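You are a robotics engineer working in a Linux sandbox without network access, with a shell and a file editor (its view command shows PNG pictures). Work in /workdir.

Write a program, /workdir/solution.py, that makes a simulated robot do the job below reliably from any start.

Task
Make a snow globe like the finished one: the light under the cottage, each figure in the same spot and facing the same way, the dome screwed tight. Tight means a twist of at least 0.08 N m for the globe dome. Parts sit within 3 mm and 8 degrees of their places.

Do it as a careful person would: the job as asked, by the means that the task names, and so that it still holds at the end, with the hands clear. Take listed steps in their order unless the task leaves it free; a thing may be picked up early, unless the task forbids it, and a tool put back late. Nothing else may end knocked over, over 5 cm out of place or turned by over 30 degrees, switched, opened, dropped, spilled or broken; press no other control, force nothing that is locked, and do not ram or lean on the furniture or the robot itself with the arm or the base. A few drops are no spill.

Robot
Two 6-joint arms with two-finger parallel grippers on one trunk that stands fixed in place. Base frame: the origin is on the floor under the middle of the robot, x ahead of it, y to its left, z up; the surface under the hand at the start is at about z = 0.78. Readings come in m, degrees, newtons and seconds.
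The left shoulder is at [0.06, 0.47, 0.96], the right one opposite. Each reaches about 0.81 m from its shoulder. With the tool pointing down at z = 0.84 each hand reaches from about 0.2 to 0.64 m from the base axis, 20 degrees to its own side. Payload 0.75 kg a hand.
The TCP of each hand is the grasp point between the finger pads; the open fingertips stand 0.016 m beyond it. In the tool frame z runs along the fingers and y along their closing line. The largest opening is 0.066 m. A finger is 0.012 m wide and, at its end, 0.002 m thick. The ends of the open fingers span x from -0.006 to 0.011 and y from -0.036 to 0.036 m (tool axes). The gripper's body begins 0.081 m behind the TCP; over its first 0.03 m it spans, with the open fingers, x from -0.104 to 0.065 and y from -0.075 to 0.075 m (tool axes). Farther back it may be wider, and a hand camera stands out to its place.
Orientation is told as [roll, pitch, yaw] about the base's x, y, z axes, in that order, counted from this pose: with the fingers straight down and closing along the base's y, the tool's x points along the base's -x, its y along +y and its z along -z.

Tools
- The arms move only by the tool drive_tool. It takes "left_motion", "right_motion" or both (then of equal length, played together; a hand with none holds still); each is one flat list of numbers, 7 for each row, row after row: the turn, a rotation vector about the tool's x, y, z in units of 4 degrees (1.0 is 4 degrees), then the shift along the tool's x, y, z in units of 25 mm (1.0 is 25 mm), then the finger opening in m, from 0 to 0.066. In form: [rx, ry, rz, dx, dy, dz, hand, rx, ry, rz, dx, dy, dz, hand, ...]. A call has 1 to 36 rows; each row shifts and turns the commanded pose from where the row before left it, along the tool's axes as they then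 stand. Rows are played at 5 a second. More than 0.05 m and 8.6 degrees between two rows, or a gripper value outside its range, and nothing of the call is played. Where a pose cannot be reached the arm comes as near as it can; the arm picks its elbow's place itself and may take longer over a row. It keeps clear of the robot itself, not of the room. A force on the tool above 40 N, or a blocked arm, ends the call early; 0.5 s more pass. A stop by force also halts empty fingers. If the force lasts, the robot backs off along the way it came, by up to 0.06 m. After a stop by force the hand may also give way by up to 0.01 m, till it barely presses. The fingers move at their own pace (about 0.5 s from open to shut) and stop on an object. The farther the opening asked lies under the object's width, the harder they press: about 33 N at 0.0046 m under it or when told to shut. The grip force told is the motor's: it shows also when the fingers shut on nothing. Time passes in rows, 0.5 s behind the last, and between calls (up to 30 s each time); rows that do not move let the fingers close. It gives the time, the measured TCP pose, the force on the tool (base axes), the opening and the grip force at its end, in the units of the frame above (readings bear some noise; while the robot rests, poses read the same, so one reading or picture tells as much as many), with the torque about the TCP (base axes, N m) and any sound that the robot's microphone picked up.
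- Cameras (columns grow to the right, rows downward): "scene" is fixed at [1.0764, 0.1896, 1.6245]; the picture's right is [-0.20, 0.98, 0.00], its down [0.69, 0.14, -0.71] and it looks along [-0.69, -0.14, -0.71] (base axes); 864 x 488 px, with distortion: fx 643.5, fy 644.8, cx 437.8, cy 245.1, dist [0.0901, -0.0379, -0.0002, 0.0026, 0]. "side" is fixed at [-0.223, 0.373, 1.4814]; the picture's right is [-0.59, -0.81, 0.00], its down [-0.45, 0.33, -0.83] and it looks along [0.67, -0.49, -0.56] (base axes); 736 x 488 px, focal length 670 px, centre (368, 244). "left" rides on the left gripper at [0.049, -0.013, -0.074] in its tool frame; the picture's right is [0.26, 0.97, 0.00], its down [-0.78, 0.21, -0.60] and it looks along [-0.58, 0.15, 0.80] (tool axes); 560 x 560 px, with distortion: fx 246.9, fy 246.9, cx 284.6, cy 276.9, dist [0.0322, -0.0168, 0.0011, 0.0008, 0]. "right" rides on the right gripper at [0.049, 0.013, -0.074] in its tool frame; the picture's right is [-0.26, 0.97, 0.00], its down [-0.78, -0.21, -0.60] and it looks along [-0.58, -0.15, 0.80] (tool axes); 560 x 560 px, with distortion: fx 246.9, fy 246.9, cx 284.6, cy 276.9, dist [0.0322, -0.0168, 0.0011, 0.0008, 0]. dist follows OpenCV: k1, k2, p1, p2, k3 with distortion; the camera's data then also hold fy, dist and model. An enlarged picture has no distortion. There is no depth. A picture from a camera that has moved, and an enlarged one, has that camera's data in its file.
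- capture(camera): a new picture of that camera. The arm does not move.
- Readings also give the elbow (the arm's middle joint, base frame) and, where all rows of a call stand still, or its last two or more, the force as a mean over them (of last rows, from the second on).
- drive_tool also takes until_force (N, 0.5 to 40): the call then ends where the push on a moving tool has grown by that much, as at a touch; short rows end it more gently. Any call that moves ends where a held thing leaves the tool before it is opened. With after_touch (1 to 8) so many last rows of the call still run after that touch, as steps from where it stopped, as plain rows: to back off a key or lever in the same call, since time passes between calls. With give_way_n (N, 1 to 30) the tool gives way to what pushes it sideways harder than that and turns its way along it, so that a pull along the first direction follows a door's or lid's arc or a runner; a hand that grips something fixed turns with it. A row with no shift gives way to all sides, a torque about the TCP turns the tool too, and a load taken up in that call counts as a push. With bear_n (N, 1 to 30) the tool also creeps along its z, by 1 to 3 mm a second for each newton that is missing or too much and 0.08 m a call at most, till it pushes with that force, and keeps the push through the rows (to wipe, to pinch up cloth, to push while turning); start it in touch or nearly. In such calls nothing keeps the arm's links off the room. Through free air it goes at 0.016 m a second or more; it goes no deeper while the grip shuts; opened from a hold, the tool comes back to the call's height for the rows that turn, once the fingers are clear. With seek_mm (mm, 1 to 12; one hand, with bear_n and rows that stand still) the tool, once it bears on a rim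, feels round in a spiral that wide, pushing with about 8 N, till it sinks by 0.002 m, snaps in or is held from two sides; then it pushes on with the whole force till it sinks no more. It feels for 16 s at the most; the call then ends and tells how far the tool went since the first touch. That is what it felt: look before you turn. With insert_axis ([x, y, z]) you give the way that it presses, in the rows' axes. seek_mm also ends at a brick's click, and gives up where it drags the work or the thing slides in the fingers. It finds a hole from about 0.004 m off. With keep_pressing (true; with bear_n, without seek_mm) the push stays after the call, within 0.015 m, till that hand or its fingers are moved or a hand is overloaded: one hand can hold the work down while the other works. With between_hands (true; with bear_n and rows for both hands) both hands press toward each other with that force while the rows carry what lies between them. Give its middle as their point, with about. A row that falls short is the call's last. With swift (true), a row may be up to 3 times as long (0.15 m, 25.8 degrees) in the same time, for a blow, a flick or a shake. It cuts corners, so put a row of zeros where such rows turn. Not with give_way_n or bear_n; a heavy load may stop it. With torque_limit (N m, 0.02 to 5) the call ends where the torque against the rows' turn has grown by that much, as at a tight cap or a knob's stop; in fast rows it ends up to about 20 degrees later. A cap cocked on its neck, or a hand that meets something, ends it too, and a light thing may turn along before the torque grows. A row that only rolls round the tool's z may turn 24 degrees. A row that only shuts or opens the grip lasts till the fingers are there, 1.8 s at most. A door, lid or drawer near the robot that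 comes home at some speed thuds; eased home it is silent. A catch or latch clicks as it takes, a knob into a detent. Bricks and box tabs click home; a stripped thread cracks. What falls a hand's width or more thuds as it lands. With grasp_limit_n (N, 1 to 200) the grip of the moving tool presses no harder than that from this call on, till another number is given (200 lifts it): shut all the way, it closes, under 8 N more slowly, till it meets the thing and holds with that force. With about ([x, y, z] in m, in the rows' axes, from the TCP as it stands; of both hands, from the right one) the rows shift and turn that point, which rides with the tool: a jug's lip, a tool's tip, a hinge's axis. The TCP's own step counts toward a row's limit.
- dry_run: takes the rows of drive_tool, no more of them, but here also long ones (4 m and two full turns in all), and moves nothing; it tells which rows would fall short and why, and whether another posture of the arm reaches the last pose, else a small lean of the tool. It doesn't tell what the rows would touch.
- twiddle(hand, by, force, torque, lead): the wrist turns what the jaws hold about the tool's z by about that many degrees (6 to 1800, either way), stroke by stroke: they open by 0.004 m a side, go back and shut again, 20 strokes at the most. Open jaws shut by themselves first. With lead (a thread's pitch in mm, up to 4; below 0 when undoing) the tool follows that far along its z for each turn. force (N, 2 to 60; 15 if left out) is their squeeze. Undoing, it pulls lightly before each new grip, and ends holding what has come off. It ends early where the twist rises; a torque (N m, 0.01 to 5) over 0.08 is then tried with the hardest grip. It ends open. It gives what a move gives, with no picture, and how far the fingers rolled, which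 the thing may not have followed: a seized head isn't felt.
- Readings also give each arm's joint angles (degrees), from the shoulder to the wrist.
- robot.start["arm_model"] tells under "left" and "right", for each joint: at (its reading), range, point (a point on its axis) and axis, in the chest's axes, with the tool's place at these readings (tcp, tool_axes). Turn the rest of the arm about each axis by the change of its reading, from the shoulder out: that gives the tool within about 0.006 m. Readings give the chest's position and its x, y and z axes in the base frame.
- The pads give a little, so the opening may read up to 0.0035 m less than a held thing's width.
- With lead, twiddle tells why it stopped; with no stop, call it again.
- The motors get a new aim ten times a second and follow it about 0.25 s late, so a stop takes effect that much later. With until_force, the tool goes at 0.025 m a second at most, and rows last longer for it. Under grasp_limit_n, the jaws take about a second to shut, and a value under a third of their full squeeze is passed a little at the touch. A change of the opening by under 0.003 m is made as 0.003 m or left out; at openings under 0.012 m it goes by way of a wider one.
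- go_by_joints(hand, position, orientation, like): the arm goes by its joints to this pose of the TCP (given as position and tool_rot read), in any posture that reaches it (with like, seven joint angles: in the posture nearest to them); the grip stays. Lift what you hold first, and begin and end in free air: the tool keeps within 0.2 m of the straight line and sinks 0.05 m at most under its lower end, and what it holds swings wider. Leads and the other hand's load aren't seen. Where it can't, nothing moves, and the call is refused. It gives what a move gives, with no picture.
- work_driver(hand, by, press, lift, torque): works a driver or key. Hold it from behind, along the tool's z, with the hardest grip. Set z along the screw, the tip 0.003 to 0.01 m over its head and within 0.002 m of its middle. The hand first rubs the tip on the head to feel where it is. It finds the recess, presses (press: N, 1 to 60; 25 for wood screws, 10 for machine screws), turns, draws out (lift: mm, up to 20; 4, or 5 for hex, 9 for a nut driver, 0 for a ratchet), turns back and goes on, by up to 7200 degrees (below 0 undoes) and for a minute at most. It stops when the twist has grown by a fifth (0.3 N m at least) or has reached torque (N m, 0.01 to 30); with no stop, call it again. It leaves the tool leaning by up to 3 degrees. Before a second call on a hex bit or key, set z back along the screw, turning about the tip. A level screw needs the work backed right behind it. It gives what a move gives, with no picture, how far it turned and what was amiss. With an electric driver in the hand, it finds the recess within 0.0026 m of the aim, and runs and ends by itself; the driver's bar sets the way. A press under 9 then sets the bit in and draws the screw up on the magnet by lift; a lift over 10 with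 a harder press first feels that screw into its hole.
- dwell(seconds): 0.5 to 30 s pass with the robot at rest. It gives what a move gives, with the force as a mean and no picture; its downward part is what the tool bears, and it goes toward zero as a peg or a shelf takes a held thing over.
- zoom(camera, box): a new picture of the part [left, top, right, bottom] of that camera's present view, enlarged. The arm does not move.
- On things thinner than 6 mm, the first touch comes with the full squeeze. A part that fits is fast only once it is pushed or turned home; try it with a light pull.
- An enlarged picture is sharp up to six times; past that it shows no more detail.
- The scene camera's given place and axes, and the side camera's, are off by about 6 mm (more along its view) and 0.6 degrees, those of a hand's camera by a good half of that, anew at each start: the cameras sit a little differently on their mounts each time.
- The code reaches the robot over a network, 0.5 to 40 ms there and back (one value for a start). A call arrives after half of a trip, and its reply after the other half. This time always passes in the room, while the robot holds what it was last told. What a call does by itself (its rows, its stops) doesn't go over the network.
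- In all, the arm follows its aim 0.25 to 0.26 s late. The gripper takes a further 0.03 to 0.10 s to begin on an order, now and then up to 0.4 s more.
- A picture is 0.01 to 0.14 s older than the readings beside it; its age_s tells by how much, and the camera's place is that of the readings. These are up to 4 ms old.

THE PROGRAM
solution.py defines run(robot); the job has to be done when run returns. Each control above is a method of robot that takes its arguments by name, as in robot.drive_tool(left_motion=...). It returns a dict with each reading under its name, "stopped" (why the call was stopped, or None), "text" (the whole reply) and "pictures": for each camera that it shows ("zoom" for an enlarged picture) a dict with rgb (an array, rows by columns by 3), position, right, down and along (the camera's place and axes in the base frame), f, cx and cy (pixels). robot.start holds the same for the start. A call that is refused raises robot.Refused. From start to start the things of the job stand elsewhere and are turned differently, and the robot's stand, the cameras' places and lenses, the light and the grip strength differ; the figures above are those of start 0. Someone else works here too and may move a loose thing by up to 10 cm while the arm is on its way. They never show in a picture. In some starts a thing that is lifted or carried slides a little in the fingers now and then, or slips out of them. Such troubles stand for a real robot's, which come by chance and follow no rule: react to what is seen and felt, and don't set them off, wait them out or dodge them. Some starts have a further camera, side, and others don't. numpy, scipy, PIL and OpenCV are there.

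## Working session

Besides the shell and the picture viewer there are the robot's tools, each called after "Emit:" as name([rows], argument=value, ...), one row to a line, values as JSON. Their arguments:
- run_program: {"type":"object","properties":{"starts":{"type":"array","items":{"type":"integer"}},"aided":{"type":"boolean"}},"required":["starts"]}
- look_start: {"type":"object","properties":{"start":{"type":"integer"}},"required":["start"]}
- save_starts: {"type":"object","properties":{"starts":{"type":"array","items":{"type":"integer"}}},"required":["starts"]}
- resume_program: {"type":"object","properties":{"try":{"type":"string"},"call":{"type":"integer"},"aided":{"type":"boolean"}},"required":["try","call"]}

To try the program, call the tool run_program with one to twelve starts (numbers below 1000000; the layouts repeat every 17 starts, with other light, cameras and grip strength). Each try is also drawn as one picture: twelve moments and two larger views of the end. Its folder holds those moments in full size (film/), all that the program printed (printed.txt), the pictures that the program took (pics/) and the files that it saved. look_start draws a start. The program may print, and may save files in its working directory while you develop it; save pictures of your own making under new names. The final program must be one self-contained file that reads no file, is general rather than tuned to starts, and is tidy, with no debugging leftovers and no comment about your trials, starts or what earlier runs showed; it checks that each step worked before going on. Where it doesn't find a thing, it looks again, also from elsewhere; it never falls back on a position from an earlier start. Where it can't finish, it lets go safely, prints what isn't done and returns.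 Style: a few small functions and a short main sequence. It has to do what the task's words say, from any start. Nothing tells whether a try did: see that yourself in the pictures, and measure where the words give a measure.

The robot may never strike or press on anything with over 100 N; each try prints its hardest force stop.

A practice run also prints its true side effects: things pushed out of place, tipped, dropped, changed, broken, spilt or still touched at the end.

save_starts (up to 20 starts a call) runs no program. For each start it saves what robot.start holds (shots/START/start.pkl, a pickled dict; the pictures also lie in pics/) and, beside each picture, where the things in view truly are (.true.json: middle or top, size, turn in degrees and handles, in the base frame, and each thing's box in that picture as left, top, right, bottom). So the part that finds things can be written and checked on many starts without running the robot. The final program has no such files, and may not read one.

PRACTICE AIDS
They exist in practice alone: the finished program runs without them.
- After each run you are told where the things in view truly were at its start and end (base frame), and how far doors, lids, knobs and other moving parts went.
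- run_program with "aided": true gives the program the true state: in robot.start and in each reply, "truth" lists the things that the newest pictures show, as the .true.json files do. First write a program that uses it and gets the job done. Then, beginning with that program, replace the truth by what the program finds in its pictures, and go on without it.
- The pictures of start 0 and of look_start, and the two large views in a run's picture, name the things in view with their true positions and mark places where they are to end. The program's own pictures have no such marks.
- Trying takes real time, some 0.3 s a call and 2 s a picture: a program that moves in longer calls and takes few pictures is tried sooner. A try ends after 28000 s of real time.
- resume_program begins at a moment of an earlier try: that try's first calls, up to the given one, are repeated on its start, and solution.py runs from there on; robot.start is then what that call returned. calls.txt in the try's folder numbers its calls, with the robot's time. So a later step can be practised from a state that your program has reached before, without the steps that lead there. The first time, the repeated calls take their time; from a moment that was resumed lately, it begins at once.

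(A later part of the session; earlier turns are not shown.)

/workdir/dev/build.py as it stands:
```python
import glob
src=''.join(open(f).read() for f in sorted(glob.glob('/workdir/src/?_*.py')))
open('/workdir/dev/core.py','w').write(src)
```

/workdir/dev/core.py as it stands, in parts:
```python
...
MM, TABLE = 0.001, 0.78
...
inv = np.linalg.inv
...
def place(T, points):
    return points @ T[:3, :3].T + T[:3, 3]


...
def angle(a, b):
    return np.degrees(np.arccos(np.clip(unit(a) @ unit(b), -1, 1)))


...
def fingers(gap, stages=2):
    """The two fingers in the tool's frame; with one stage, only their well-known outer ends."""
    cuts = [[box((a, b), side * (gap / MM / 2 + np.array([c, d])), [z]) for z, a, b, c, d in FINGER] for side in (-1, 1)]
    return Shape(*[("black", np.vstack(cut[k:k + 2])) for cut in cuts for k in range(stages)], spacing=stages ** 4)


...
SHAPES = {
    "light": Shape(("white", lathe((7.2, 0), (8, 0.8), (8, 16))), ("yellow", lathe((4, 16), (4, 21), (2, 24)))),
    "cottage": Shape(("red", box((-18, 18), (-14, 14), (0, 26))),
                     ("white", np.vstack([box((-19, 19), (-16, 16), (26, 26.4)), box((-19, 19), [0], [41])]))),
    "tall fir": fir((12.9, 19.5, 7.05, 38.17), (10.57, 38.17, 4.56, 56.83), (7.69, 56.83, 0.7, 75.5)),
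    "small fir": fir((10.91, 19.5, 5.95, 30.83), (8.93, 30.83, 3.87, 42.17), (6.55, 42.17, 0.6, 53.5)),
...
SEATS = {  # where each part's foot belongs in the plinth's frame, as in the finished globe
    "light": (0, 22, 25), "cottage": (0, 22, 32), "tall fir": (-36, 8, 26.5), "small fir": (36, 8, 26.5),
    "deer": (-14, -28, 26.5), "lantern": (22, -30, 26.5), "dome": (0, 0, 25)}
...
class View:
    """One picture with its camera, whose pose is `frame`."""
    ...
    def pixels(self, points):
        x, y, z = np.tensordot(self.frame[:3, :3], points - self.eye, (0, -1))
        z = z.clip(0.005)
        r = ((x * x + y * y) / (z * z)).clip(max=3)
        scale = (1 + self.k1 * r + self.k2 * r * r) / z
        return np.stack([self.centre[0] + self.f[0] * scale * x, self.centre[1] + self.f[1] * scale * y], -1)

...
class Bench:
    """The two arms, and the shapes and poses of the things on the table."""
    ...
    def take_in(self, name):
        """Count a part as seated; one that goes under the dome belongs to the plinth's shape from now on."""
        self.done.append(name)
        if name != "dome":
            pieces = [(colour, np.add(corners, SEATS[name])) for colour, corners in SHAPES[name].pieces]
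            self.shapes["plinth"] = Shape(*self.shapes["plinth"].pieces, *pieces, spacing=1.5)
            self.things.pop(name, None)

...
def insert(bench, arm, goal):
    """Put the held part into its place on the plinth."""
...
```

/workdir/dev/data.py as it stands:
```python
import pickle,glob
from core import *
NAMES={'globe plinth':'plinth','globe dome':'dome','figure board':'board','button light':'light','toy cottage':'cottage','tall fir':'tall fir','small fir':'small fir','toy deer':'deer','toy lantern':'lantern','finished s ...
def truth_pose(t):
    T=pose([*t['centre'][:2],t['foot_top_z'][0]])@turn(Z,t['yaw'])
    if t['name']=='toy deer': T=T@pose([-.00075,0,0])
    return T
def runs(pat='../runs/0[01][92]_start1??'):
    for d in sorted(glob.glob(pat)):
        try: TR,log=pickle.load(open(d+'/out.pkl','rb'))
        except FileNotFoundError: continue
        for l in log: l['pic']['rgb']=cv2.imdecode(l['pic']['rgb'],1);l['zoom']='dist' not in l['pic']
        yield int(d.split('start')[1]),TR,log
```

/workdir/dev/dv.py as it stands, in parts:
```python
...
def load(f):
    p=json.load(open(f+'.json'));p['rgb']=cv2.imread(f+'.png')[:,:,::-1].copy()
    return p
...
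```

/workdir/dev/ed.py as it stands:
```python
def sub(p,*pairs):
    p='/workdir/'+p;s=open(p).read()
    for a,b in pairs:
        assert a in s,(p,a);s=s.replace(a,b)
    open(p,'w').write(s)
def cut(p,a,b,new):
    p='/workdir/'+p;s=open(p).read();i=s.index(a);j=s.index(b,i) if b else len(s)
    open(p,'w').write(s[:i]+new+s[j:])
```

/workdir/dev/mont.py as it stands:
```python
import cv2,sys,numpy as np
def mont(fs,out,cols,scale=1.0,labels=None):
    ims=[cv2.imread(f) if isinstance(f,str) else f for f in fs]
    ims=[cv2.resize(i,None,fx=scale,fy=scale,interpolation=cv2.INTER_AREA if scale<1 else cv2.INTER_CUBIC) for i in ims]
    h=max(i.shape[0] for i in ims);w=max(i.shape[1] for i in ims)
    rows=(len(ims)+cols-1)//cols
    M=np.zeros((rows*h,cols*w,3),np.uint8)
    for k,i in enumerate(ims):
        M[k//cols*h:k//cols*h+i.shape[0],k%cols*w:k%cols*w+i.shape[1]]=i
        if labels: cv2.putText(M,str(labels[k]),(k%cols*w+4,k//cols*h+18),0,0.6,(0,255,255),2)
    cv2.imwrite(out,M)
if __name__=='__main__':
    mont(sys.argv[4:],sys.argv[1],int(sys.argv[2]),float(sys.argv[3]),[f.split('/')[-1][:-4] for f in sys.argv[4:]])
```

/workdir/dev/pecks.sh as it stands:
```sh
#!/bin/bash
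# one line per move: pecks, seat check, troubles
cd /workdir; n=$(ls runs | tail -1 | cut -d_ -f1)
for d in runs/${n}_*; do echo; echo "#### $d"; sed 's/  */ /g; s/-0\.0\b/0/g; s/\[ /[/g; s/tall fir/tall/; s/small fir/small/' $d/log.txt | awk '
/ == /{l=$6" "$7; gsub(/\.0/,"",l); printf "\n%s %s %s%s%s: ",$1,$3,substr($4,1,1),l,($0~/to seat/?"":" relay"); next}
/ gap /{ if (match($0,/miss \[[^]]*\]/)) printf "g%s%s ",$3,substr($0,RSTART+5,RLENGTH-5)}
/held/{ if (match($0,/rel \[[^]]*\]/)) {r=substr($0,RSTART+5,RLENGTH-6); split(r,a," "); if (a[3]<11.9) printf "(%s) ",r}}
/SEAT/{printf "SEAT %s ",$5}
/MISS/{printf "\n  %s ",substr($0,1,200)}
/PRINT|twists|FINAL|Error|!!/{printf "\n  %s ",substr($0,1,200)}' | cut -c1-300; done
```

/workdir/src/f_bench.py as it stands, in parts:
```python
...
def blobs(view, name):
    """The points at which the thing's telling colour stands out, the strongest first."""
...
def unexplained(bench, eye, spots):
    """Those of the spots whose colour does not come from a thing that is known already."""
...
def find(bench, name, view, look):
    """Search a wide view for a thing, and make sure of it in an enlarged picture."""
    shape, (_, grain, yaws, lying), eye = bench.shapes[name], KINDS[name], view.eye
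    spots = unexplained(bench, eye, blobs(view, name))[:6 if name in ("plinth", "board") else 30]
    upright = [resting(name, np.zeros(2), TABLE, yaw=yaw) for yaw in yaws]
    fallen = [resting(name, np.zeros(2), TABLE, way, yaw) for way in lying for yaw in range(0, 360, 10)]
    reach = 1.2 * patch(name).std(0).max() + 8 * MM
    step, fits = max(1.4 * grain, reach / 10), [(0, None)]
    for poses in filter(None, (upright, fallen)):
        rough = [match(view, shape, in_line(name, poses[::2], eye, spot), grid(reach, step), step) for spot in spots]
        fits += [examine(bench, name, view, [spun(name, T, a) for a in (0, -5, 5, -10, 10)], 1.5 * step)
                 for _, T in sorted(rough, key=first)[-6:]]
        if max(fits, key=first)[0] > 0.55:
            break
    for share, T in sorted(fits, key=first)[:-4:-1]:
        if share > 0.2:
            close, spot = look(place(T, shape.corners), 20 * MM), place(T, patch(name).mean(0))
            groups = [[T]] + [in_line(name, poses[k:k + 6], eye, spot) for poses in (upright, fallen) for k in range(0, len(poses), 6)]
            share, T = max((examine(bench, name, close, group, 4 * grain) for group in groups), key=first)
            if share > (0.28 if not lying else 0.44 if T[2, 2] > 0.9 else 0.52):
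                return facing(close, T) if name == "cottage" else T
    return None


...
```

```bash
cd /workdir/dev && cat t17.py | head -60; echo ------; cat t13.py | head -50
```

```text
import sys,time,core
from emu import *
INV={v:k for k,v in NAMES.items()}
fits=[];wide=[];old=core.examine
def rf(b,n,v,*a):
    r=old(b,n,v,*a);(wide if v is view else fits).append((v,SHAPES[n],r[1],r[0]));return r
core.examine=rf
want=[int(a) for a in sys.argv[1:]];ims=[];labs=[]
for s,TR,log in runs():
    if want and s not in want: continue
    scene,look,R=emulator(log);o=[]
    b=Bench.__new__(Bench);b.things={};b.seated=[];b.shapes=SHAPES;b.robot=R();b.robot.start={'pictures':{'scene':log[0]['pic']}};view,look=next(viewpoints(b));t0=time.process_time();ref=None
    for n in KINDS:
        fits.clear();wide.clear();T=find(b,n,view,look);t=TR[INV[n]];q='/'.join(f'{max(f[3] for f in fits if f[0] is v)*100:.0f}' for v in dict.fromkeys(f[0] for f in fits))+'('+','.join(f'{x*100:.0f}' for x in sorted([f[3] for f in wide])[::-1][:2])+')'
        if T is None:
            o.append(f'{n[:3]} MISS {q}')
            for f in sorted(wide,key=lambda f:-f[3])[:2]+sorted(fits,key=lambda f:-f[3])[:1]: ims.append(draw(f[0],[(f[1],f[2])],size=300));labs.append(f'{s} {n} {f[3]:.2f}')
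            continue
        b.things[n]=T;c=place(T,SHAPES[n].corners);z=c[:,2].min()-t['foot_top_z'][0];c=(c.min(0)+c.max(0))/2 if t['tilt']>10 else place(T,SHAPES[n].middle)
        d=(c-t['centre'])/MM;y=(heading(T[:,0])-t['yaw']+180)%360-180
        if n in('board',): y=(y+90)%180-90
        o.append(f"{n[:3]} "+(f"{d[0]:.0f},{d[1]:.0f} " if n in('plinth','light') or norm(d)>30 else '')+(f'DZ{z/MM:.0f} ' if abs(z)>2*MM else '')+(f'Y{y:.0f} ' if n not in(*ROUND,'sample') and abs(y)>3 else '')+(f"TILT{angle(T[:3,2],Z):.0f}/{t['tilt']} " if abs(angle(T[:3,2],Z)-t['tilt'])>4 else '')+q)
    print(s,f'{time.process_time()-t0:.0f}s',' | '.join(o),flush=True)
if ims: mont(ims[:20],f'm{1+(want[:1]>[107])}.png',5,1,labs)
------
import sys,time,types,json,glob,pickle
from core import *
from data import *
np.set_printoptions(precision=2,suppress=True,linewidth=170)
def layout(k):
    th={}
    for f in glob.glob(f'../shots/{k}/pics/*.true.json'):
        j=json.load(open(f));j=j if isinstance(j,list) else j.get('things',j)
        for t in j:
            if t['name'] in NAMES:
                T=truth_pose(t)
                if t['tilt']>60: T=resting(NAMES[t['name']],np.array(t['centre'][:2]),TABLE,(137.4,0),t['yaw'])
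                th[NAMES[t['name']]]=T
    return th
if __name__=='__main__':
  arms=[types.SimpleNamespace(side=s,shoulder=np.array([.06,y,1.0])) for s,y in(('L',.47),('R',-.47))]
  st=pickle.load(open('../shots/0/start.pkl','rb'))
  for a,s in zip(arms,('left','right')): a.shoulder=Arm(types.SimpleNamespace(start=st),s).shoulder
  for k in map(int,sys.argv[1:]):
    th=layout(k);out=[];t0=time.time()
    th.setdefault('sample',th['dome']@pose()) if False else None
    b=Bench.__new__(Bench);b.things=th;b.shapes=SHAPES;b.done=[]
    if 'sample' not in th: th['sample']=pose(th['dome'][:3,3]-[0,.175,0])
    if len(th)<10: print(k,'missing',set(SHAPES)-set(th));continue
    for name in ('light','cottage','deer','small fir','lantern','tall fir','dome'):
        s=name+':'
        for step in range(5):
            try: m=plan(arms,b.room(name),name,th[name],th['plinth']@pose(np.array(SEATS[name])*MM))
            except Trouble: s+='FAIL';break
            l=[np.degrees(np.arctan2(-T[2,0],-T[2,2])) for T in(m.start@m.grasp,m.goal@m.grasp)]
            s+=f'{m.arm.side}{l[0]:.0f}'+(f'>{l[1]:.0f}' if abs(l[0]-l[1])>2 else '')+('*' if m.width!=GRIPS[name][0][1]*MM else '')+' ';th[name]=m.goal
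            if m.final: break
        out.append(s)
    b.arms=arms;th['dome']=raised(b.seat('dome'),.0065);a,g,y=stroke(b);out.append(f'screw {a.side} lean {angle(g[:3,2],-Z):.0f} sweep {12*len(y)-12}')
    print(k,round(time.time()-t0,1),*out)
```

```bash
cd /workdir/dev && cat > /tmp/mem.py <<'EOF'
import sys,resource,runpy
sys.path.insert(0,'/workdir/dev')
import core
print('import',resource.getrusage(0).ru_maxrss//1024,'MB')
sys.argv=sys.argv[1:]
runpy.run_path(sys.argv[0],run_name='__main__')
print('peak',resource.getrusage(0).ru_maxrss//1024,'MB')
EOF
python3 /tmp/mem.py t13.py 7 9 8 12; sed -i 's/b.seated=\[\]/b.done=[]/' t17.py; python3 /tmp/mem.py t17.py 104 2>&1 | tail -4
```

```text
import 92 MB
7 3.0 light:L30  cottage:R40  deer:R10  small fir:L10 R50  lantern:R40  tall fir:R50  dome:R10  screw R lean 0 sweep 300
9 4.3 light:L10 R10  cottage:L50*  deer:R30  small fir:R10  lantern:R50  tall fir:L30  dome:R20  screw R lean 0 sweep 300
8 2.8 light:R20  cottage:R40* R20  deer:L40  small fir:R20  lantern:L40  tall fir:L40  dome:R20  screw R lean 12 sweep 84
12 3.0 light:R10  cottage:R10  deer:L10 R10  small fir:R20  lantern:R50  tall fir:R30  dome:R20  screw R lean 8 sweep 132
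peak 326 MB
import 92 MB
104 25s sam 55(56,41) | pli 3,-6 58(51,21) | dom 70(68,68) | boa 78(80,61) | cot 99(98,32) | tal 90(94,21) | sma 59(62,9) | lan 64(73,73) | dee 72(63,63) | lig -0,-3 74(77,32)
peak 611 MB
```

```bash
cd /workdir/dev && cat > /tmp/e.py <<'EOF'
from ed import *
sub('src/f_bench.py',('''    spots = unexplained(bench, eye, blobs(view, name))''','''    view.tints.clear()
    spots = unexplained(bench, eye, blobs(view, name))'''))
EOF
PYTHONPATH=. python3 /tmp/e.py && python3 build.py && python3 /tmp/mem.py t17.py 104 2>&1 | tail -2
```

```text
104 26s sam 55(56,41) | pli 3,-6 58(51,21) | dom 70(68,68) | boa 78(80,61) | cot 99(98,32) | tal 90(94,21) | sma 59(62,9) | lan 64(73,73) | dee 72(63,63) | lig -0,-3 74(77,32)
peak 393 MB
```

Emit:
run_program(starts=[204,209,210,211], aided=true)

```text
start 204: the program ran to its end; ended at 764 s after 399 calls; force stops 0; side effects: none; picture: runs/043_start204/film.png
truly, at the start (base frame, m): globe plinth middle [0.499, -0.135, 0.798], turned -16.0 degrees; button light middle [0.373, -0.119, 0.792], turned -84.0 degrees; toy cottage middle [0.357, -0.195, 0.8], turned 93.0 degrees; tall fir middle [0.558, 0.003, 0.818], turned -49.0 degrees; small fir middle [0.426, 0.194, 0.807], turned 72.0 degrees; toy deer middle [0.362, 0.058, 0.81], turned -93.0 degrees; toy lantern middle [0.434, 0.11, 0.819], turned -93.0 degrees; globe dome middle [0.391, -0.323, 0.85], turned 7.0 degrees; figure board middle [0.397, 0.056, 0.788], turned -93.0 degrees
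truly, at the end (base frame, m): globe plinth middle [0.499, -0.136, 0.798], turned -17.0 degrees; button light middle [0.506, -0.116, 0.817], turned -127.0 degrees; toy cottage middle [0.505, -0.116, 0.832], turned -17.0 degrees; tall fir middle [0.467, -0.119, 0.844], turned -67.0 degrees; small fir middle [0.536, -0.139, 0.833], turned -131.0 degrees; toy deer middle [0.478, -0.159, 0.83], turned -16.0 degrees; toy lantern middle [0.512, -0.171, 0.839], turned -33.0 degrees; globe dome middle [0.499, -0.136, 0.876], turned -96.0 degrees; finished snow globe middle [0.399, -0.497, 0.863], turned -85.0 degrees; soft dusting brush middle [0.574, -0.41, 0.785], turned -87.0 degrees; flat paintbrush middle [0.609, -0.4, 0.785], turned -82.0 degrees; foam tape roll middle [0.649, 0.459, 0.785], turned -90.0 degrees; greeting card middle [0.63, 0.63, 0.78], turned -84.0 degrees; paper hat cutout middle [0.626, 0.378, 0.781], turned 101.0 degrees
The snow globe is finished.

start 209: the program ran to its end; ended at 959 s after 491 calls; force stops 0; side effects: none; picture: runs/043_start209/film.png
truly, at the start (base frame, m): globe plinth middle [0.477, -0.115, 0.798], turned 102.0 degrees; button light middle [0.316, -0.174, 0.792], turned 172.0 degrees; toy cottage middle [0.497, 0.074, 0.8], turned -76.0 degrees; tall fir middle [0.336, -0.048, 0.818], turned -103.0 degrees; small fir middle [0.464, 0.205, 0.807], turned 8.0 degrees; toy deer middle [0.343, 0.081, 0.81], turned -85.0 degrees; toy lantern middle [0.408, 0.143, 0.819], turned -85.0 degrees; globe dome middle [0.362, -0.274, 0.85], turned -89.0 degrees; figure board middle [0.378, 0.085, 0.788], turned -85.0 degrees; finished snow globe middle [0.456, -0.433, 0.863], turned -76.0 degrees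; clear wrapper middle [0.637, 0.022, 0.785], its own corners [[0.603, 0.026, 0.78], [0.611, 0.002, 0.78], [0.67, 0.025, 0.78], [0.665, 0.039, 0.781]], 72% lying open; paste spatula middle [0.726, -0.056, 0.787], turned -147.0 degrees; soft dusting brush middle [0.574, -0.36, 0.785], turned -87.0 degrees; small sorting dish middle [0.675, -0.24, 0.793], turned -90.0 degrees; flat paintbrush middle [0.609, -0.35, 0.785], turned -82.0 degrees; fine paintbrush middle [0.7, 0.0, 0.783], turned 23.0 degrees
truly, at the end (base frame, m): globe plinth middle [0.475, -0.118, 0.798], turned 105.0 degrees; button light middle [0.454, -0.124, 0.817], turned -146.0 degrees; toy cottage middle [0.454, -0.124, 0.832], turned 105.0 degrees; tall fir middle [0.477, -0.155, 0.844], turned -89.0 degrees; small fir middle [0.458, -0.086, 0.833], turned 52.0 degrees; toy deer middle [0.505, -0.124, 0.83], turned 105.0 degrees; toy lantern middle [0.498, -0.089, 0.839], turned 104.0 degrees; globe dome middle [0.475, -0.118, 0.876], turned -6.0 degrees; finished snow globe middle [0.456, -0.433, 0.863], turned -76.0 degrees; soft dusting brush middle [0.574, -0.36, 0.785], turned -87.0 degrees; paper hat cutout middle [0.626, 0.428, 0.781], turned 101.0 degrees; foam tape roll middle [0.649, 0.51, 0.785], turned -90.0 degrees; flat paintbrush middle [0.609, -0.35, 0.785], turned -82.0 degrees
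Trying again: the right arm was stopped: stopped in row 12 (right hand): the held thing left the tool; the commanded pose is now the measured one
The snow globe is finished.

start 210: the program ran to its end; ended at 991 s after 511 calls; force stops 0; side effects: none; picture: runs/043_start210/film.png
truly, at the start (base frame, m): globe plinth middle [0.4, -0.074, 0.798], turned 89.0 degrees; button light middle [0.287, -0.053, 0.792], turned 14.0 degrees; toy cottage middle [0.234, 0.103, 0.8], turned -37.0 degrees; tall fir middle [0.509, -0.009, 0.818], turned 168.0 degrees; small fir middle [0.547, 0.124, 0.807], turned 142.0 degrees; toy deer middle [0.301, 0.1, 0.81], turned -92.0 degrees; toy lantern middle [0.373, 0.154, 0.819], turned -92.0 degrees; globe dome middle [0.369, -0.263, 0.85], turned 134.0 degrees; figure board middle [0.336, 0.1, 0.788], turned -92.0 degrees; fox card middle [0.579, 0.327, 0.781], turned -48.0 degrees; frosted paper sprig middle [0.604, 0.351, 0.78], turned 45.0 degrees; paper deer cutout middle [0.627, 0.332, 0.781], turned 23.0 degrees; clear wrapper middle [0.587, 0.022, 0.785], its own corners [[0.553, 0.026, 0.78], [0.561, 0.002, 0.78], [0.62, 0.025, 0.78], [0.615, 0.039, 0.781]], 72% lying open; paper hat cutout middle [0.576, 0.428, 0.781], turned 101.0 degrees; paste spatula middle [0.676, -0.056, 0.787], turned -147.0 degrees; paper leaf middle [0.658, 0.35, 0.781], turned -129.0 degrees
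truly, at the end (base frame, m): globe plinth middle [0.365, -0.06, 0.798], turned 73.0 degrees; button light middle [0.343, -0.053, 0.817], turned 12.0 degrees; toy cottage middle [0.343, -0.053, 0.832], turned 73.0 degrees; tall fir middle [0.346, -0.091, 0.844], turned -67.0 degrees; small fir middle [0.367, -0.023, 0.833], turned 89.0 degrees; toy deer middle [0.387, -0.08, 0.83], turned 73.0 degrees; toy lantern middle [0.399, -0.047, 0.839], turned 134.0 degrees; globe dome middle [0.365, -0.06, 0.876], turned 66.0 degrees; finished snow globe middle [0.375, -0.444, 0.863], turned -77.0 degrees; soft dusting brush middle [0.524, -0.36, 0.785], turned -87.0 degrees; paper hat cutout middle [0.576, 0.428, 0.781], turned 101.0 degrees; foam tape roll middle [0.599, 0.51, 0.785], turned -90.0 degrees; flat paintbrush middle [0.559, -0.35, 0.785], turned -82.0 degrees; plywood sledge shape middle [0.611, 0.442, 0.783], turned 70.0 degrees; paper poinsettia middle [0.614, 0.445, 0.78], turned 63.0 degrees; greeting card middle [0.58, 0.68, 0.78], turned -84.0 degrees
Trying again: the plinth is not where it was
The snow globe is finished.

start 211: the program ran to its end; ended at 819 s after 494 calls; force stops 1, the hardest at 44 N; side effects: none; picture: runs/043_start211/film.png
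truly, at the start (base frame, m): globe plinth middle [0.367, -0.137, 0.798], turned -1.0 degrees; button light middle [0.441, 0.123, 0.792], turned -54.0 degrees; toy cottage middle [0.468, 0.074, 0.8], turned -61.0 degrees; tall fir middle [0.348, 0.186, 0.818], turned 105.0 degrees; small fir middle [0.31, 0.254, 0.807], turned 114.0 degrees; toy deer middle [0.315, 0.049, 0.81], turned -90.0 degrees; toy lantern middle [0.385, 0.105, 0.819], turned -90.0 degrees; globe dome middle [0.394, -0.308, 0.85], turned -71.0 degrees; figure board middle [0.35, 0.05, 0.788], turned -90.0 degrees; clear wrapper middle [0.587, -0.028, 0.785], its own corners [[0.553, -0.024, 0.78], [0.561, -0.049, 0.78], [0.62, -0.025, 0.78], [0.615, -0.011, 0.781]], 72% lying open; paste spatula middle [0.676, -0.106, 0.787], turned -147.0 degrees; fox card middle [0.579, 0.277, 0.781], turned -48.0 degrees; small sorting dish middle [0.625, -0.29, 0.793], turned -90.0 degrees; fine paintbrush middle [0.65, -0.05, 0.783], turned 23.0 degrees; finished snow globe middle [0.326, -0.498, 0.863], turned -82.0 degrees; soft dusting brush middle [0.524, -0.41, 0.785], turned -87.0 degrees
truly, at the end (base frame, m): globe plinth middle [0.366, -0.137, 0.798], turned -1.0 degrees; button light middle [0.366, -0.114, 0.817], turned -82.0 degrees; toy cottage middle [0.366, -0.114, 0.832], turned -1.0 degrees; tall fir middle [0.348, 0.186, 0.818], turned 105.0 degrees; small fir middle [0.31, 0.254, 0.807], turned 114.0 degrees; toy deer middle [0.364, -0.165, 0.827], turned -4.0 degrees; toy lantern middle [0.386, 0.106, 0.819], turned -90.0 degrees; globe dome middle [0.394, -0.308, 0.85], turned -71.0 degrees; finished snow globe middle [0.318, -0.496, 0.863], turned -85.0 degrees; soft dusting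 brush middle [0.524, -0.41, 0.785], turned -87.0 degrees; flat paintbrush middle [0.559, -0.4, 0.785], turned -82.0 degrees; foam tape roll middle [0.599, 0.459, 0.785], turned -90.0 degrees; greeting card middle [0.58, 0.63, 0.78], turned -84.0 degrees; paper hat cutout middle [0.576, 0.378, 0.781], turned 101.0 degrees; plywood sledge shape middle [0.611, 0.392, 0.783], turned 70.0 degrees; paper poinsettia middle [0.614, 0.395, 0.78], turned 63.0 degrees
Trying again: the plinth is not where it was
Trying again: the right arm was stopped: stopped in row 11 (right hand): the force on the tool passed its limit at 44 N (the readings are from after the stop); the commanded pose is now the measured one
Trying again: the plinth is not where it was
Trying again: the deer is not seen in its place
Trying again: the deer or the plinth is nowhere to be seen
Trying again: the deer is not where it was
Trying again: the deer is not where it was
Trying again: the deer or the plinth is nowhere to be seen
Trying again: the right arm was stopped: stopped in row 8 (right hand): the held thing left the tool; the commanded pose is now the measured one
Trying again: the deer is not where it was
Trying again: the deer is not where it was
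Trying again: the deer is not where it was
Trying again: the deer or the plinth is nowhere to be seen
Not done: deer, small fir, lantern, tall fir, dome, screwing
```

```bash
cd /workdir && dev/pecks.sh
```

```text
#### runs/043_start204

9 light r[10 10]: g14.9[0.3 0 -1.3] (0.4 -0.7 10.8) (3.0 1.6 6.7) (-0.3 0.1 2.2) (0.7 1.1 0.1) SEAT 0.73 
95 cottage r[9 10]: g37.1[0.4 0.4 0.8] (0.5 -0.2 10.2) (-0.2 -0.5 -0.7) (0.5 1.1 -0.6) SEAT 0.85 
161 deer r[10 10]: g7.6[0.8 -0.3 0.7] (-1.1 2.2 10.0) (0.7 -0.8 5.8) (0.4 -0.4 0.1) SEAT 0.66 
242 small l[20 20] relay: g20.7[-0.4 -0.3 0.7] 
308 small r[30 30]: g20.8[-0.6 0.2 1.4] (-0.2 -0.3 2.5) (0.3 0.3 0.0) SEAT 0.86 
369 lantern r[30 30]: g12.9[1.1 -1.4 -2.6] (-2.7 1.5 9.3) (0.6 0.7 8.0) (1.1 1.2 0.5) SEAT 0.88 
461 tall r[40 40]: g24.8[0.2 -0.3 0.4] (0.6 0.9 8.7) (0.2 0.7 0.5) SEAT 0.75 
534 dome r[20 20]: g24.9[0.1 -0.1 -0.3] (2.0 0.2 11.5) (1.2 1.3 11.5) (-0.5 -0.1 7.4) (-0.4 -0.2 7.5) SEAT 0.46 g24.8[0.6 0.2 0.2] 
   672 twists 13 6 1 10 2 6 1 5 7 5 5 5 2 9 6 11 8 3 5 2 -2 7 4 3 5 False Fz 16.5 dome 0.879 pl -15.0 [0.5, -0.136] g24.6[0 -0.1 0] 
   724 twists 8 8 6 6 4 2 3 3 2 2 -1 9 6 7 -4 2 8 9 8 7 20 19 47 True Fz 22.9 dome 0.876 pl -17.0 [0.5, -0.136] g24.4[-0.8 0.6 -1.1] 
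   748 twists 46 True Fz 16.0 dome 0.876 pl -17.0 [0.499, -0.136] 
   756 twists height 2.3 
   764 PRINT The snow globe is finished. 
   764 FINAL lig ok cot ok tal ok sma ok dee ok lan ok dom ok plinth [0.499, -0.136] -17.0 

#### runs/043_start209

9 light r[20 21]: g14.5[0.3 0.3 -0.1] (-0.3 0.3 4.4) (-0.7 0.1 0.5) SEAT 0.72 
91 cottage l[30 30] relay: g37.0[0.2 0.7 -0.7] 
155 cottage r[0 0]: g36.0[-0.5 0.5 -0.2] (-0.6 0.3 -0.9) (-0.4 0.1 -0.9) SEAT 0.70 
217 deer r[20 20] relay: g7.6[0.7 0.3 -1.0] 
275 deer r[10 10]: g7.6[0.3 -0.3 -0.7] (0.1 0.5 9.9) (0.2 -0.5 9.7) (0.6 -1.2 9.2) (0.1 -1.9 9.6) (0.1 -0.9 9.2) (0.2 -0.2 8.4) (0.7 -0.8 9.5) (0.2 -0.7 9.1) (0.5 -0.5 8.5) (0.4 -0.4 8.4) (1.9 -3.2 9.4) (1.0 0.9 9.6) (0.4 -0.4 0.4) SEAT 0.83 
402 small l[40 40]: g20.8[-0.8 -0.3 -0.5] (0.4 0.6 5.6) (-0.5 0.5 0) SEAT 0.62 
472 lantern l[30 30] relay: g12.5[0.2 0.7 0.4] 
528 lantern r[20 20]: g12.5[0.6 0.5 0.7] (1.0 2.3 9.1) (0.5 0.2 6.6) (0.1 -0.3 4.9) (4.1 -1.1 9.7) (0.8 0.8 8.7) (0.6 -0.9 8.9) (4.2 1.5 9.7) (-0.4 0.4 1.2) (-0.3 0.4 0.3) SEAT 0.81 
651 tall r[10 10]: g24.4[-0.2 0.2 0.8] (0.3 0.2 3.4) (0.3 -0.1 0.2) SEAT 0.79 
714 dome r[19 20]: g24.8[0.4 0.0 -0.5] 
   732 !! stopped in row 12 (right hand): the held thing left the tool; the commanded pose is now the measured one 
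   737 PRINT Trying again: the right arm was stopped: stopped in row 12 (right hand): the held thing left the tool; the commanded pose is now the measured one 
743 dome r[19 20]: g24.8[-0.3 0.7 0.6] (-0.2 0.7 7.5) (-0.2 0.6 7.3) SEAT 0.51 g24.4[-0.1 2.2 3.2] 
   859 twists 20 27 8 6 12 11 9 11 5 7 5 2 4 1 2 3 2 4 -1 6 9 10 6 11 9 False Fz 22.1 dome 0.879 pl 106.0 [0.474, -0.12] g24.8[-1.0 0.9 3.1] 
   916 twists 4 8 3 5 6 8 3 7 6 4 6 3 7 3 5 7 3 6 5 5 16 21 35 True Fz 21.9 dome 0.876 pl 105.0 [0.475, -0.118] g24.4[-0.8 0.6 -0.8] 
   942 twists 38 True Fz 10.8 dome 0.876 pl 105.0 [0.475, -0.118] 
   952 twists height 2.5 
   959 PRINT The snow globe is finished. 
   959 FINAL lig ok cot ok tal ok sma ok dee ok lan ok dom ok plinth [0.475, -0.118] 105.0 

#### runs/043_start210

9 light r[10 9]: g14.5[0.2 0.0 0.2] (0.5 -0.1 0.8) (0.5 -0.3 0.6) SEAT 0.68 
86 cottage r[9 10]: g35.4[0.5 -0.5 -0.5] (1.1 -0.2 11.5) (0.3 0.6 -0.2) (0.2 0.2 -0.5) SEAT 0.78 
164 deer l[40 40]: g7.8[-0.1 0.8 -0.1] (-0.3 -0.6 3.6) (-0.6 -0.5 -0.4) SEAT 0.55 
238 small l[20 20]: g20.4[-1.8 1.6 -2.5] (-1.6 -1.2 9.0) (1.9 -1.3 9.0) (3.6 -0.1 9.3) (0.1 -0.4 4.2) (-0.1 0.2 -0.2) SEAT 0.68 
351 lantern l[39 40]: g12.4[0.4 -0.4 0.6] (0.6 0.4 2.9) (0.0 -0.1 0) SEAT 0.78 
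418 tall l[30 30]: g24.6[-2.3 0 -0.3] (1.7 -0.2 9.1) (0.5 -2.3 8.9) (1.5 -1.3 9.3) (-0.3 -1.3 9.2) (1.2 -0.1 9.1) (0.0 -0.9 9.5) (-5.4 -6.6 9.5) (-2.2 -5.2 9.6) 
   583 PRINT Trying again: the plinth is not where it was 
640 tall l[-37 60] relay: g24.1[-1.6 1.9 -1.3] 
705 tall r[20 20]: g24.4[-0.5 -0.6 -0.5] (-1.5 -0.8 9.3) (-0.5 -0.3 2.4) (0.3 -0.3 0.2) SEAT 0.83 
780 dome r[10 10]: g24.9[0.7 0.1 -0.3] (-0.3 0.1 7.2) (-0.2 0.1 7.1) SEAT 0.44 g24.3[0.1 -0.1 -0.2] 
   893 twists 6 10 5 7 7 6 4 7 5 5 6 4 6 9 10 11 2 6 7 9 9 4 6 6 9 False Fz 21.4 dome 0.878 pl 74.0 [0.365, -0.059] g24.3[-1.5 0.3 -1.8] 
   949 twists 4 4 10 6 10 6 9 8 8 11 8 7 10 11 5 10 6 12 15 22 51 True Fz 12.6 dome 0.876 pl 73.0 [0.365, -0.06] g24.3[-0.2 -0.1 0.5] 
   975 twists 43 True Fz 17.9 dome 0.876 pl 73.0 [0.365, -0.06] 
   984 twists height 2.0 
   991 PRINT The snow globe is finished. 
   991 FINAL lig ok cot ok tal ok sma ok dee ok lan ok dom ok plinth [0.365, -0.06] 73.0 

#### runs/043_start211

9 light l[10 10] relay: g14.8[-0.4 0.3 -1.6] 
78 light r[40 40]: 
   93 PRINT Trying again: the plinth is not where it was 
96 light r[40 40]: 
   104 !! stopped in row 11 (right hand): the force on the tool passed its limit at 44 N (the readings are from after the stop); the commanded pose is now the measured one 
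   108 PRINT Trying again: the right arm was stopped: stopped in row 11 (right hand): the force on the tool passed its limit at 44 N (the readings are from after the stop); the commanded pose is now the 
111 light r[40 40]: 
   127 PRINT Trying again: the plinth is not where it was 
129 light l[30 30]: g14.4[0.5 0.7 0.1] (-0.1 -0.1 -0.2) (0.3 -0.2 0) SEAT 0.61 
202 cottage r[41 40]: g36.7[0.2 0.3 1.7] (-0.1 1.3 11.5) (-0.3 0.9 -0.3) (-0.3 1.2 -0.4) SEAT 0.92 
271 deer r[10 10]: g7.6[0.8 -0.2 0.3] (-1.4 0.2 6.5) (4.2 1.1 2.4) (1.7 0.7 3.7) (3.0 1.1 1.3) (-2.8 -0.5 3.2) (-2.1 1.2 1.1) SEAT 0.18 
   350 PRINT Trying again: the deer is not seen in its place 
   407 SURVEY v60 dee MISS35 | dee MISS39 | dee MISS29 | dee MISS31 | dee MISS43 
   407 PRINT Trying again: the deer or the plinth is nowhere to be seen 
   417 SURVEY v62 dee MISS32 | dee 47 0.403,0.110,6 y129 
417 deer r[30 30]: 
   435 PRINT Trying again: the deer is not where it was 
   456 SURVEY v65 dee MISS34 | dee 45 0.403,0.109,6 y129 
456 deer r[30 30]: 
   473 PRINT Trying again: the deer is not where it was 
   535 SURVEY v71 dee MISS33 | dee MISS34 | dee MISS26 | dee MISS38 | dee MISS43 
   535 PRINT Trying again: the deer or the plinth is nowhere to be seen 
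   569 SURVEY v75 dee MISS32 | dee MISS35 | dee MISS33 | dee 48 0.389,-0.158,36 y-1 
569 deer r[10 10]: g6.8[0.3 -0.4 0.5] (-4.4 0.3 9.6) (0.0 -1.2 7.9) 
   621 !! stopped in row 8 (right hand): the held thing left the tool; the commanded pose is now the measured one 
   625 PRINT Trying again: the right arm was stopped: stopped in row 8 (right hand): the held thing left the tool; the commanded pose is now the measured one 
   640 SURVEY v84 dee MISS34 | dee 46 0.403,0.110,6 y129 
640 deer r[30 30]: 
   658 PRINT Trying again: the deer is not where it was 
   702 SURVEY v89 dee MISS35 | dee MISS36 | dee MISS35 | dee 48 0.410,0.107,16 y-109 
702 deer l[10 10] relay: 
   718 PRINT Trying again: the deer is not where it was 
   737 SURVEY v92 dee MISS31 | dee 47 0.403,0.110,6 y129 
737 deer r[30 30]: 
   754 PRINT Trying again: the deer is not where it was 
   819 SURVEY v98 dee MISS42 | dee MISS40 | dee MISS37 | dee MISS41 | dee MISS35 
   819 PRINT Trying again: the deer or the plinth is nowhere to be seen 
   819 PRINT Not done: deer, small, lantern, tall, dome, screwing 
   819 FINAL lig ok cot ok tal BAD [12.4 314.6 -26.3] yaw 106 tilt 0 sma BAD [-98.8 382.0 -26.2] yaw 115 tilt 0 dee BAD [11.7 0 -3.1] yaw -3 tilt 76 lan BAD [-6.2 273.3 -20.3] yaw -89 tilt 0 dom BAD [31 
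```

```bash
cd /workdir && sed 's/  */ /g; s/-0\.0\b/0/g; s/\[ /[/g' runs/043_start211/log.txt | awk '$1>=70 && $1<=352' | grep -v "^ *[0-9]* CP" | awk '$1<130 || $1>268' | cut -c1-230
```

```text
 71 before letting go TRUE rel [-90.5 294.5 -25.0] yaw 7 tilt 0 pl [0.367, -0.137] -1.0
 71 after TRUE rel [-89.5 294.5 -25.0] yaw 6 tilt 0 pl [0.367, -0.137] -1.0
 78 SURVEY v15 sam 39 0.383,-0.128,0 y-10
 78 == light right lean [40.0 40.0] w 0.016 from [0.296, 0.186, 0.78] to seat 0.0s
 88 fingers [-1.9 0.6 0.7] 0.59 [-1.6 0.7 0.7] 0.61 [-1.6 0.7 0.4] 0.63 rival 0.57
 88 v16 plinth 0.13 shift [0.0 0.0] [11.0 49.9 0.5 -3.0 3.3 -12.8]
 93 PRINT Trying again: the plinth is not where it was
 96 SURVEY v18 sam 39 0.383,-0.128,0 y-10 | pli 37 0.335,-0.486,0 y178
 96 == light right lean [40.0 40.0] w 0.016 from [0.296, 0.186, 0.78] to seat 0.0s
 104 !! stopped in row 11 (right hand): the force on the tool passed its limit at 44 N (the readings are from after the stop); the commanded pose is now the measured one
 108 PRINT Trying again: the right arm was stopped: stopped in row 11 (right hand): the force on the tool passed its limit at 44 N (the readings are from after the stop); the commanded pose is now the measured one
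 111 SURVEY v19 sam 39 0.383,-0.128,0 y-10
 111 == light right lean [40.0 40.0] w 0.016 from [0.296, 0.186, 0.78] to seat 0.0s
 121 fingers [0.1 0.2 -0.2] 0.58 [0 0.2 -0.2] 0.61 [0.1 0.1 -0.1] 0.62 rival 0.54
 121 v20 plinth 0.12 shift [0.0 0.0] [23.5 43.6 1.5 -0.7 -1.3 3.6]
 127 PRINT Trying again: the plinth is not where it was
 129 SURVEY v22 sam 40 0.335,-0.486,0 y10 | pli 65 0.383,-0.129,0 y-1
 129 == light left lean [30.0 30.0] w 0.016 from [0.296, 0.186, 0.78] to seat 0.0s
 271 == deer right lean [10.0 10.0] w 0.008 from [0.331, 0.057, 0.786] to seat 0.0s
 277 v43 deer 0.70 shift [-4.7 -5.4] [0.0 0.0 3.5 0.7 0.6 -1.3]
 283 v44 deer 0.75 shift [0.2 0.9] [0.0 0.0 1.9 0.2 -0.2 -0.1]
 287 gap 7.6 F 20.9 miss [0.8 -0.2 0.3] trim [0.5 1.5 3.5]
 299 v45 plinth 0.67 shift [2.4 1.6] held 0.60 moved 1.2,4.7 rel [3.1 1.7 82.4] tilt [0.9 0.5] yaw -5.2 Fz -0.6 miss [0.8 -0.2 0.3] then [35.1 -212.7 99.4]
 305 v46 plinth 0.68 shift [0.8 -0.5] held 0.63 moved 0.6,1.7 rel [-0.9 0.1 47.0] tilt [0.5 0.2] yaw 1.5 Fz 5.6 miss [-0.8 0.8 2.1] then [0.0 0.0 0.0]
 311 v47 plinth 0.68 shift [0.1 0.1] held 0.59 moved 1.1,5.3 rel [-1.7 2.3 15.4] tilt [0.5 -0.8] yaw -4.9 Fz 6.4 miss [-1.1 1.1 0.3] then [0.0 0.0 0.0]
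 318 v48 plinth 0.67 shift [0.1 -0.4] held 0.51 moved 2.7,4.1 rel [-1.4 0.2 6.5] tilt [-0.4 2.4] yaw -3.5 Fz 15.3 miss [-0.4 0.5 1.0] then [0.6 0.8 -5.1]
 321 v49 plinth 0.62 shift [0.1 -0.4] held 0.44 moved 2.1,0.9 rel [4.2 1.1 2.4] tilt [-1.2 1.7] yaw -2.9 Fz 15.5 miss [-0.4 0.5 1.0] then [3.9 1.3 -8.0]
 326 v50 plinth 0.67 shift [0.3 0.3] held 0.40 moved 0.9,1.2 rel [1.7 0.7 3.7] tilt [0 -0.2] yaw 1.3 Fz 9.2 miss [0.4 0.1 -0.2] then [0.3 0.2 -9.0]
 328 v51 plinth 0.64 shift [0.2 -0.1] held 0.58 moved 1.8,4.1 rel [3.0 1.1 1.3] tilt [1.8 1.2] yaw -1.7 Fz 13.5 miss [0.4 0.1 -0.2] then [2.5 1.3 -10.6]
 338 v52 plinth 0.69 shift [0.1 0.0] held 0.44 moved 3.2,2.8 rel [-2.8 -0.5 3.2] tilt [3.1 0.5] yaw 0.4 Fz 5.9 miss [0.5 0.3 0.2] then [0.3 0.1 -9.5]
 340 v53 plinth 0.66 shift [-0.1 0] held 0.43 moved 1.1,3.6 rel [-2.1 1.2 1.1] tilt [6.3 0.3] yaw 0.1 Fz 11.2 miss [0.5 0.3 0.2] then [1.9 1.1 -12.2]
 345 before letting go TRUE rel [0.7 -0.2 7.9] yaw 13 tilt 18 pl [0.366, -0.137] -1.0
 345 after TRUE rel [29.7 1.3 -0.1] yaw 3 tilt 85 pl [0.366, -0.137] -1.0
 346 v54 plinth 0.65 shift [-0.1 -0.3] [0.0 0.0 0.0 0.1 0.0 0.1]
 346 v55 SEAT deer 0.18 [-1.6 -0.7 -1.4] tilt 4.0 yaw 1.0
 350 PRINT Trying again: the deer is not seen in its place
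```

```bash
cd /workdir && head -3 runs/043_start211/log.txt | cut -c1-400; ls runs/043_start211/v00* runs/043_start211/v01*; python3 dev/mont.py dev/m1.png 4 0.75 runs/043_start211/v04[6-9]* runs/043_start211/v05[0-3]*
```

```text
    0 CP 0 survey
    9 SURVEY v10 sam 39 0.383,-0.128,0 y-10 | pli 31 0.342,-0.488,0 y18 | dom 58 0.410,-0.300,0 | boa 85 0.366,0.057,0 y90 | cot 99 0.484,0.080,0 y-61 | tal 92 0.364,0.192,0 | sma 89 0.326,0.260,0 | lan 66 0.400,0.111,6 | dee 77 0.331,0.057,6 y-90 | lig 77 0.456,0.129,0
    9 == light left lean [10.0 10.0] w 0.016 from [0.456, 0.129, 0.78] to [0.296, 0.186, 0.78] 0.9s
runs/043_start211/v001_findsample.jpg
runs/043_start211/v002_findplinth.jpg
runs/043_start211/v003_finddome.jpg
runs/043_start211/v004_findboard.jpg
runs/043_start211/v005_findcottage.jpg
runs/043_start211/v006_findtallfir.jpg
runs/043_start211/v007_findsmallfir.jpg
runs/043_start211/v008_findlantern.jpg
runs/043_start211/v009_finddeer.jpg
runs/043_start211/v010_findlight.jpg
runs/043_start211/v011_board.jpg
runs/043_start211/v012_board.jpg
runs/043_start211/v013_light.jpg
runs/043_start211/v014_light.jpg
runs/043_start211/v015_findsample.jpg
runs/043_start211/v016_plinth.jpg
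runs/043_start211/v017_findsample.jpg
runs/043_start211/v018_findplinth.jpg
runs/043_start211/v019_findsample.jpg
```

View /workdir/dev/m1.png

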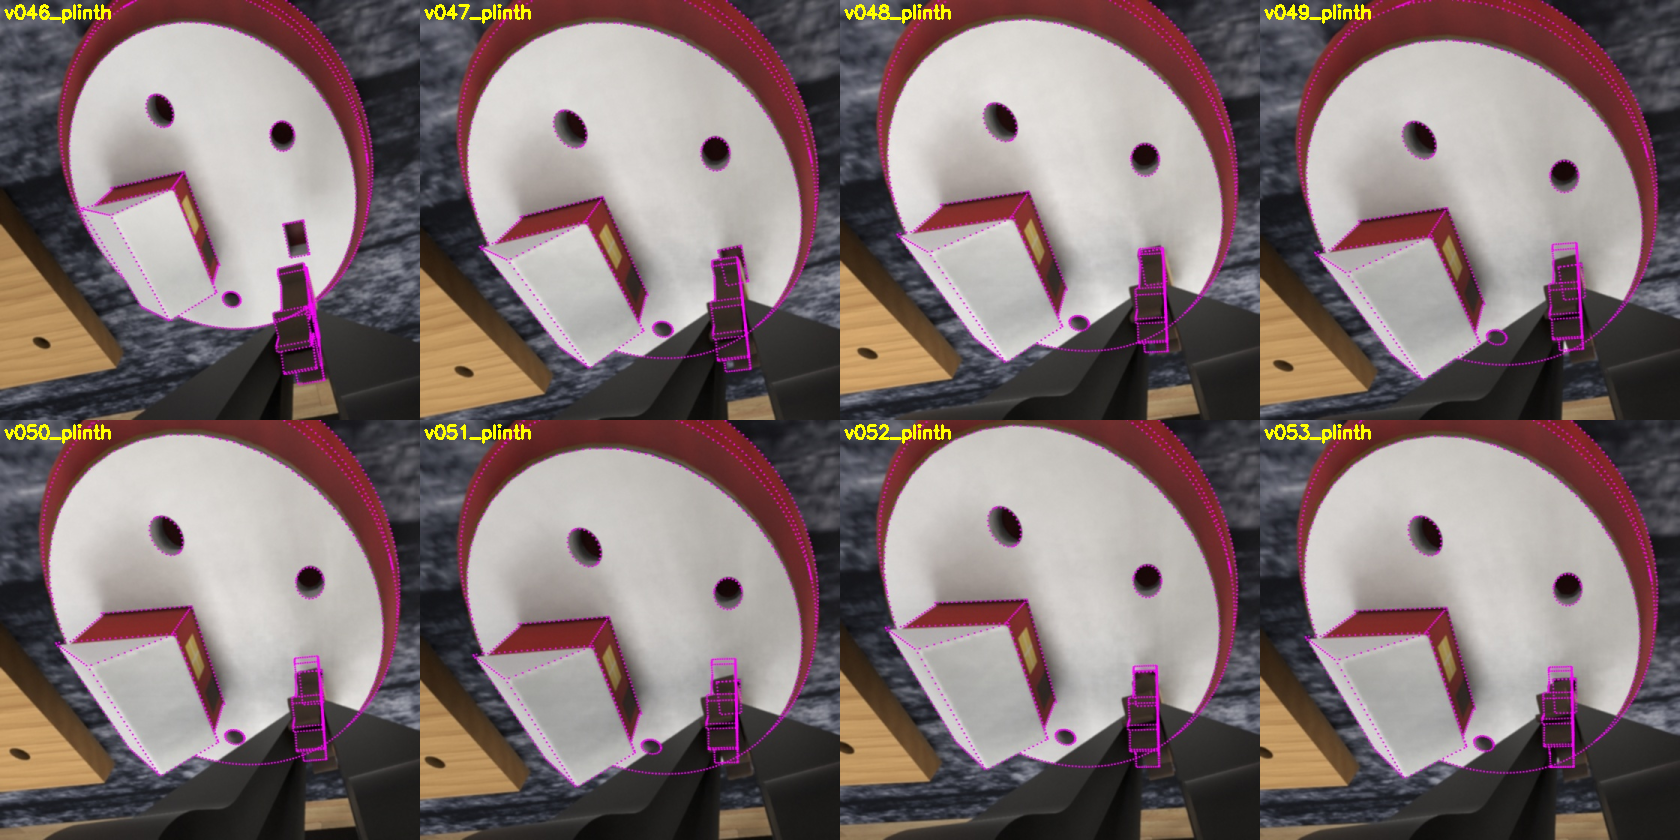

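```bash
cd /workdir/dev && ls ../runs/*/dump.pkl | wc -l; ls ../runs/*/dump.pkl | tail -14 | tr '\n' ' '; cat > hd.py <<'EOF'
import pickle,sys,types
from core import *
import core
from data import NAMES,truth_pose
np.set_printoptions(precision=1,suppress=True,linewidth=200,floatmode='fixed')
SH={}
def frames(d,only=None):
    H=pickle.load(open(f'../runs/{d}/dump.pkl','rb'))[0];prev=None
    for h in H:
        fresh=prev is None or prev['load']!=h['load'] or not np.allclose(prev.get('after',0),h['held']);prev=h
        if only and h['load'] not in only: continue
        view=View({**h['pic'],'rgb':cv2.imdecode(h['png'],1)});view.frame=h['frame']
        key=tuple(h['seated'])
        if key not in SH:
            b=types.SimpleNamespace(shapes=dict(SHAPES),things={},done=[])
            for n in h['seated']: Bench.take_in(b,n)
            SH[key]=b.shapes['plinth']
        h['others']=[(fingers(h['gap']),h['tool'])]+([(SH[key],h['plinth'])] if h['plinth'] is not None else [])
        tr={NAMES[t['name']]:t for t in h['truth'] or [] if t['name'] in NAMES}
        h['true']=None
        if h['plinth'] is not None and h['load'] in tr and 'plinth' in tr:
            h['true']=np.r_[place(inv(truth_pose(tr['plinth'])),np.array(tr[h['load']]['centre']))/MM,tr[h['load']]['tilt']]
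        h['view']=view;h['fresh']=fresh
        yield h
def err(h,T):
    T=inv(h['plinth'])@T
    return np.r_[place(T,SHAPES[h['load']].middle)/MM,angle(T[:3,2],Z)]-h['true']
EOF
cat > t29.py <<'EOF'
from hd import *
from dv import draw
ims=[]
for h in frames('043_start211',['deer']):
    if h['true'] is None or h['n']>60: continue
    print(h['n'],'true',h['true']-np.r_[SEATS['deer']+SHAPES['deer'].middle/MM,0],'err',err(h,h['tool']@h['after']))
    if h['n'] in (47,48,49,53):
        v=h['view'];c=v.pixels(place(h['tool']@h['after'],SHAPES['deer'].middle)).astype(int)
        im=v.rgb[max(c[1]-110,0):c[1]+110,max(c[0]-80,0):c[0]+80];ims.append(cv2.resize(np.uint8(255*(im/255)**.55)[...,::-1],(400,550),interpolation=cv2.INTER_CUBIC))
cv2.imwrite('m1.png',np.hstack(ims))
EOF
python3 t29.py
```

```text
29
../runs/035_start118/dump.pkl ../runs/036_start118/dump.pkl ../runs/037_start118/dump.pkl ../runs/038_start110/dump.pkl ../runs/039_start110/dump.pkl ../runs/040_start110/dump.pkl ../runs/041_start204/dump.pkl ../runs/041_start207/dump.pkl ../runs/041_start208/dump.pkl ../runs/041_start219/dump.pkl ../runs/043_start204/dump.pkl ../runs/043_start209/dump.pkl ../runs/043_start210/dump.pkl ../runs/043_start211/dump.pkl 45 true [ 3.7  1.8 83.0  2.0] err [-0.3  0.1 -0.6 -1.0]
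46 true [-0.3  0.8 46.9  1.0] err [-0.4 -0.5  0.0 -0.5]
47 true [-1.3  0.7 15.9  1.0] err [-0.2  1.1 -0.5 -0.0]
48 true [ 0.7 -0.2  8.9  5.0] err [-2.3  1.3 -2.5 -2.5]
49 true [ 2.7  0.8  7.9 10.0] err [ 0.9  0.9 -5.5 -8.0]
50 true [ 0.7 -0.2  8.9 10.0] err [ 1.0  0.9 -5.2 -9.8]
51 true [ 2.7  0.8  7.9 15.0] err [  1.1   0.8  -6.7 -12.8]
52 true [-1.2 -1.3  9.9 14.0] err [ -0.3   1.0  -6.9 -10.9]
53 true [ 0.7 -0.2  7.9 18.0] err [ -0.3   1.5  -7.1 -11.6]
```

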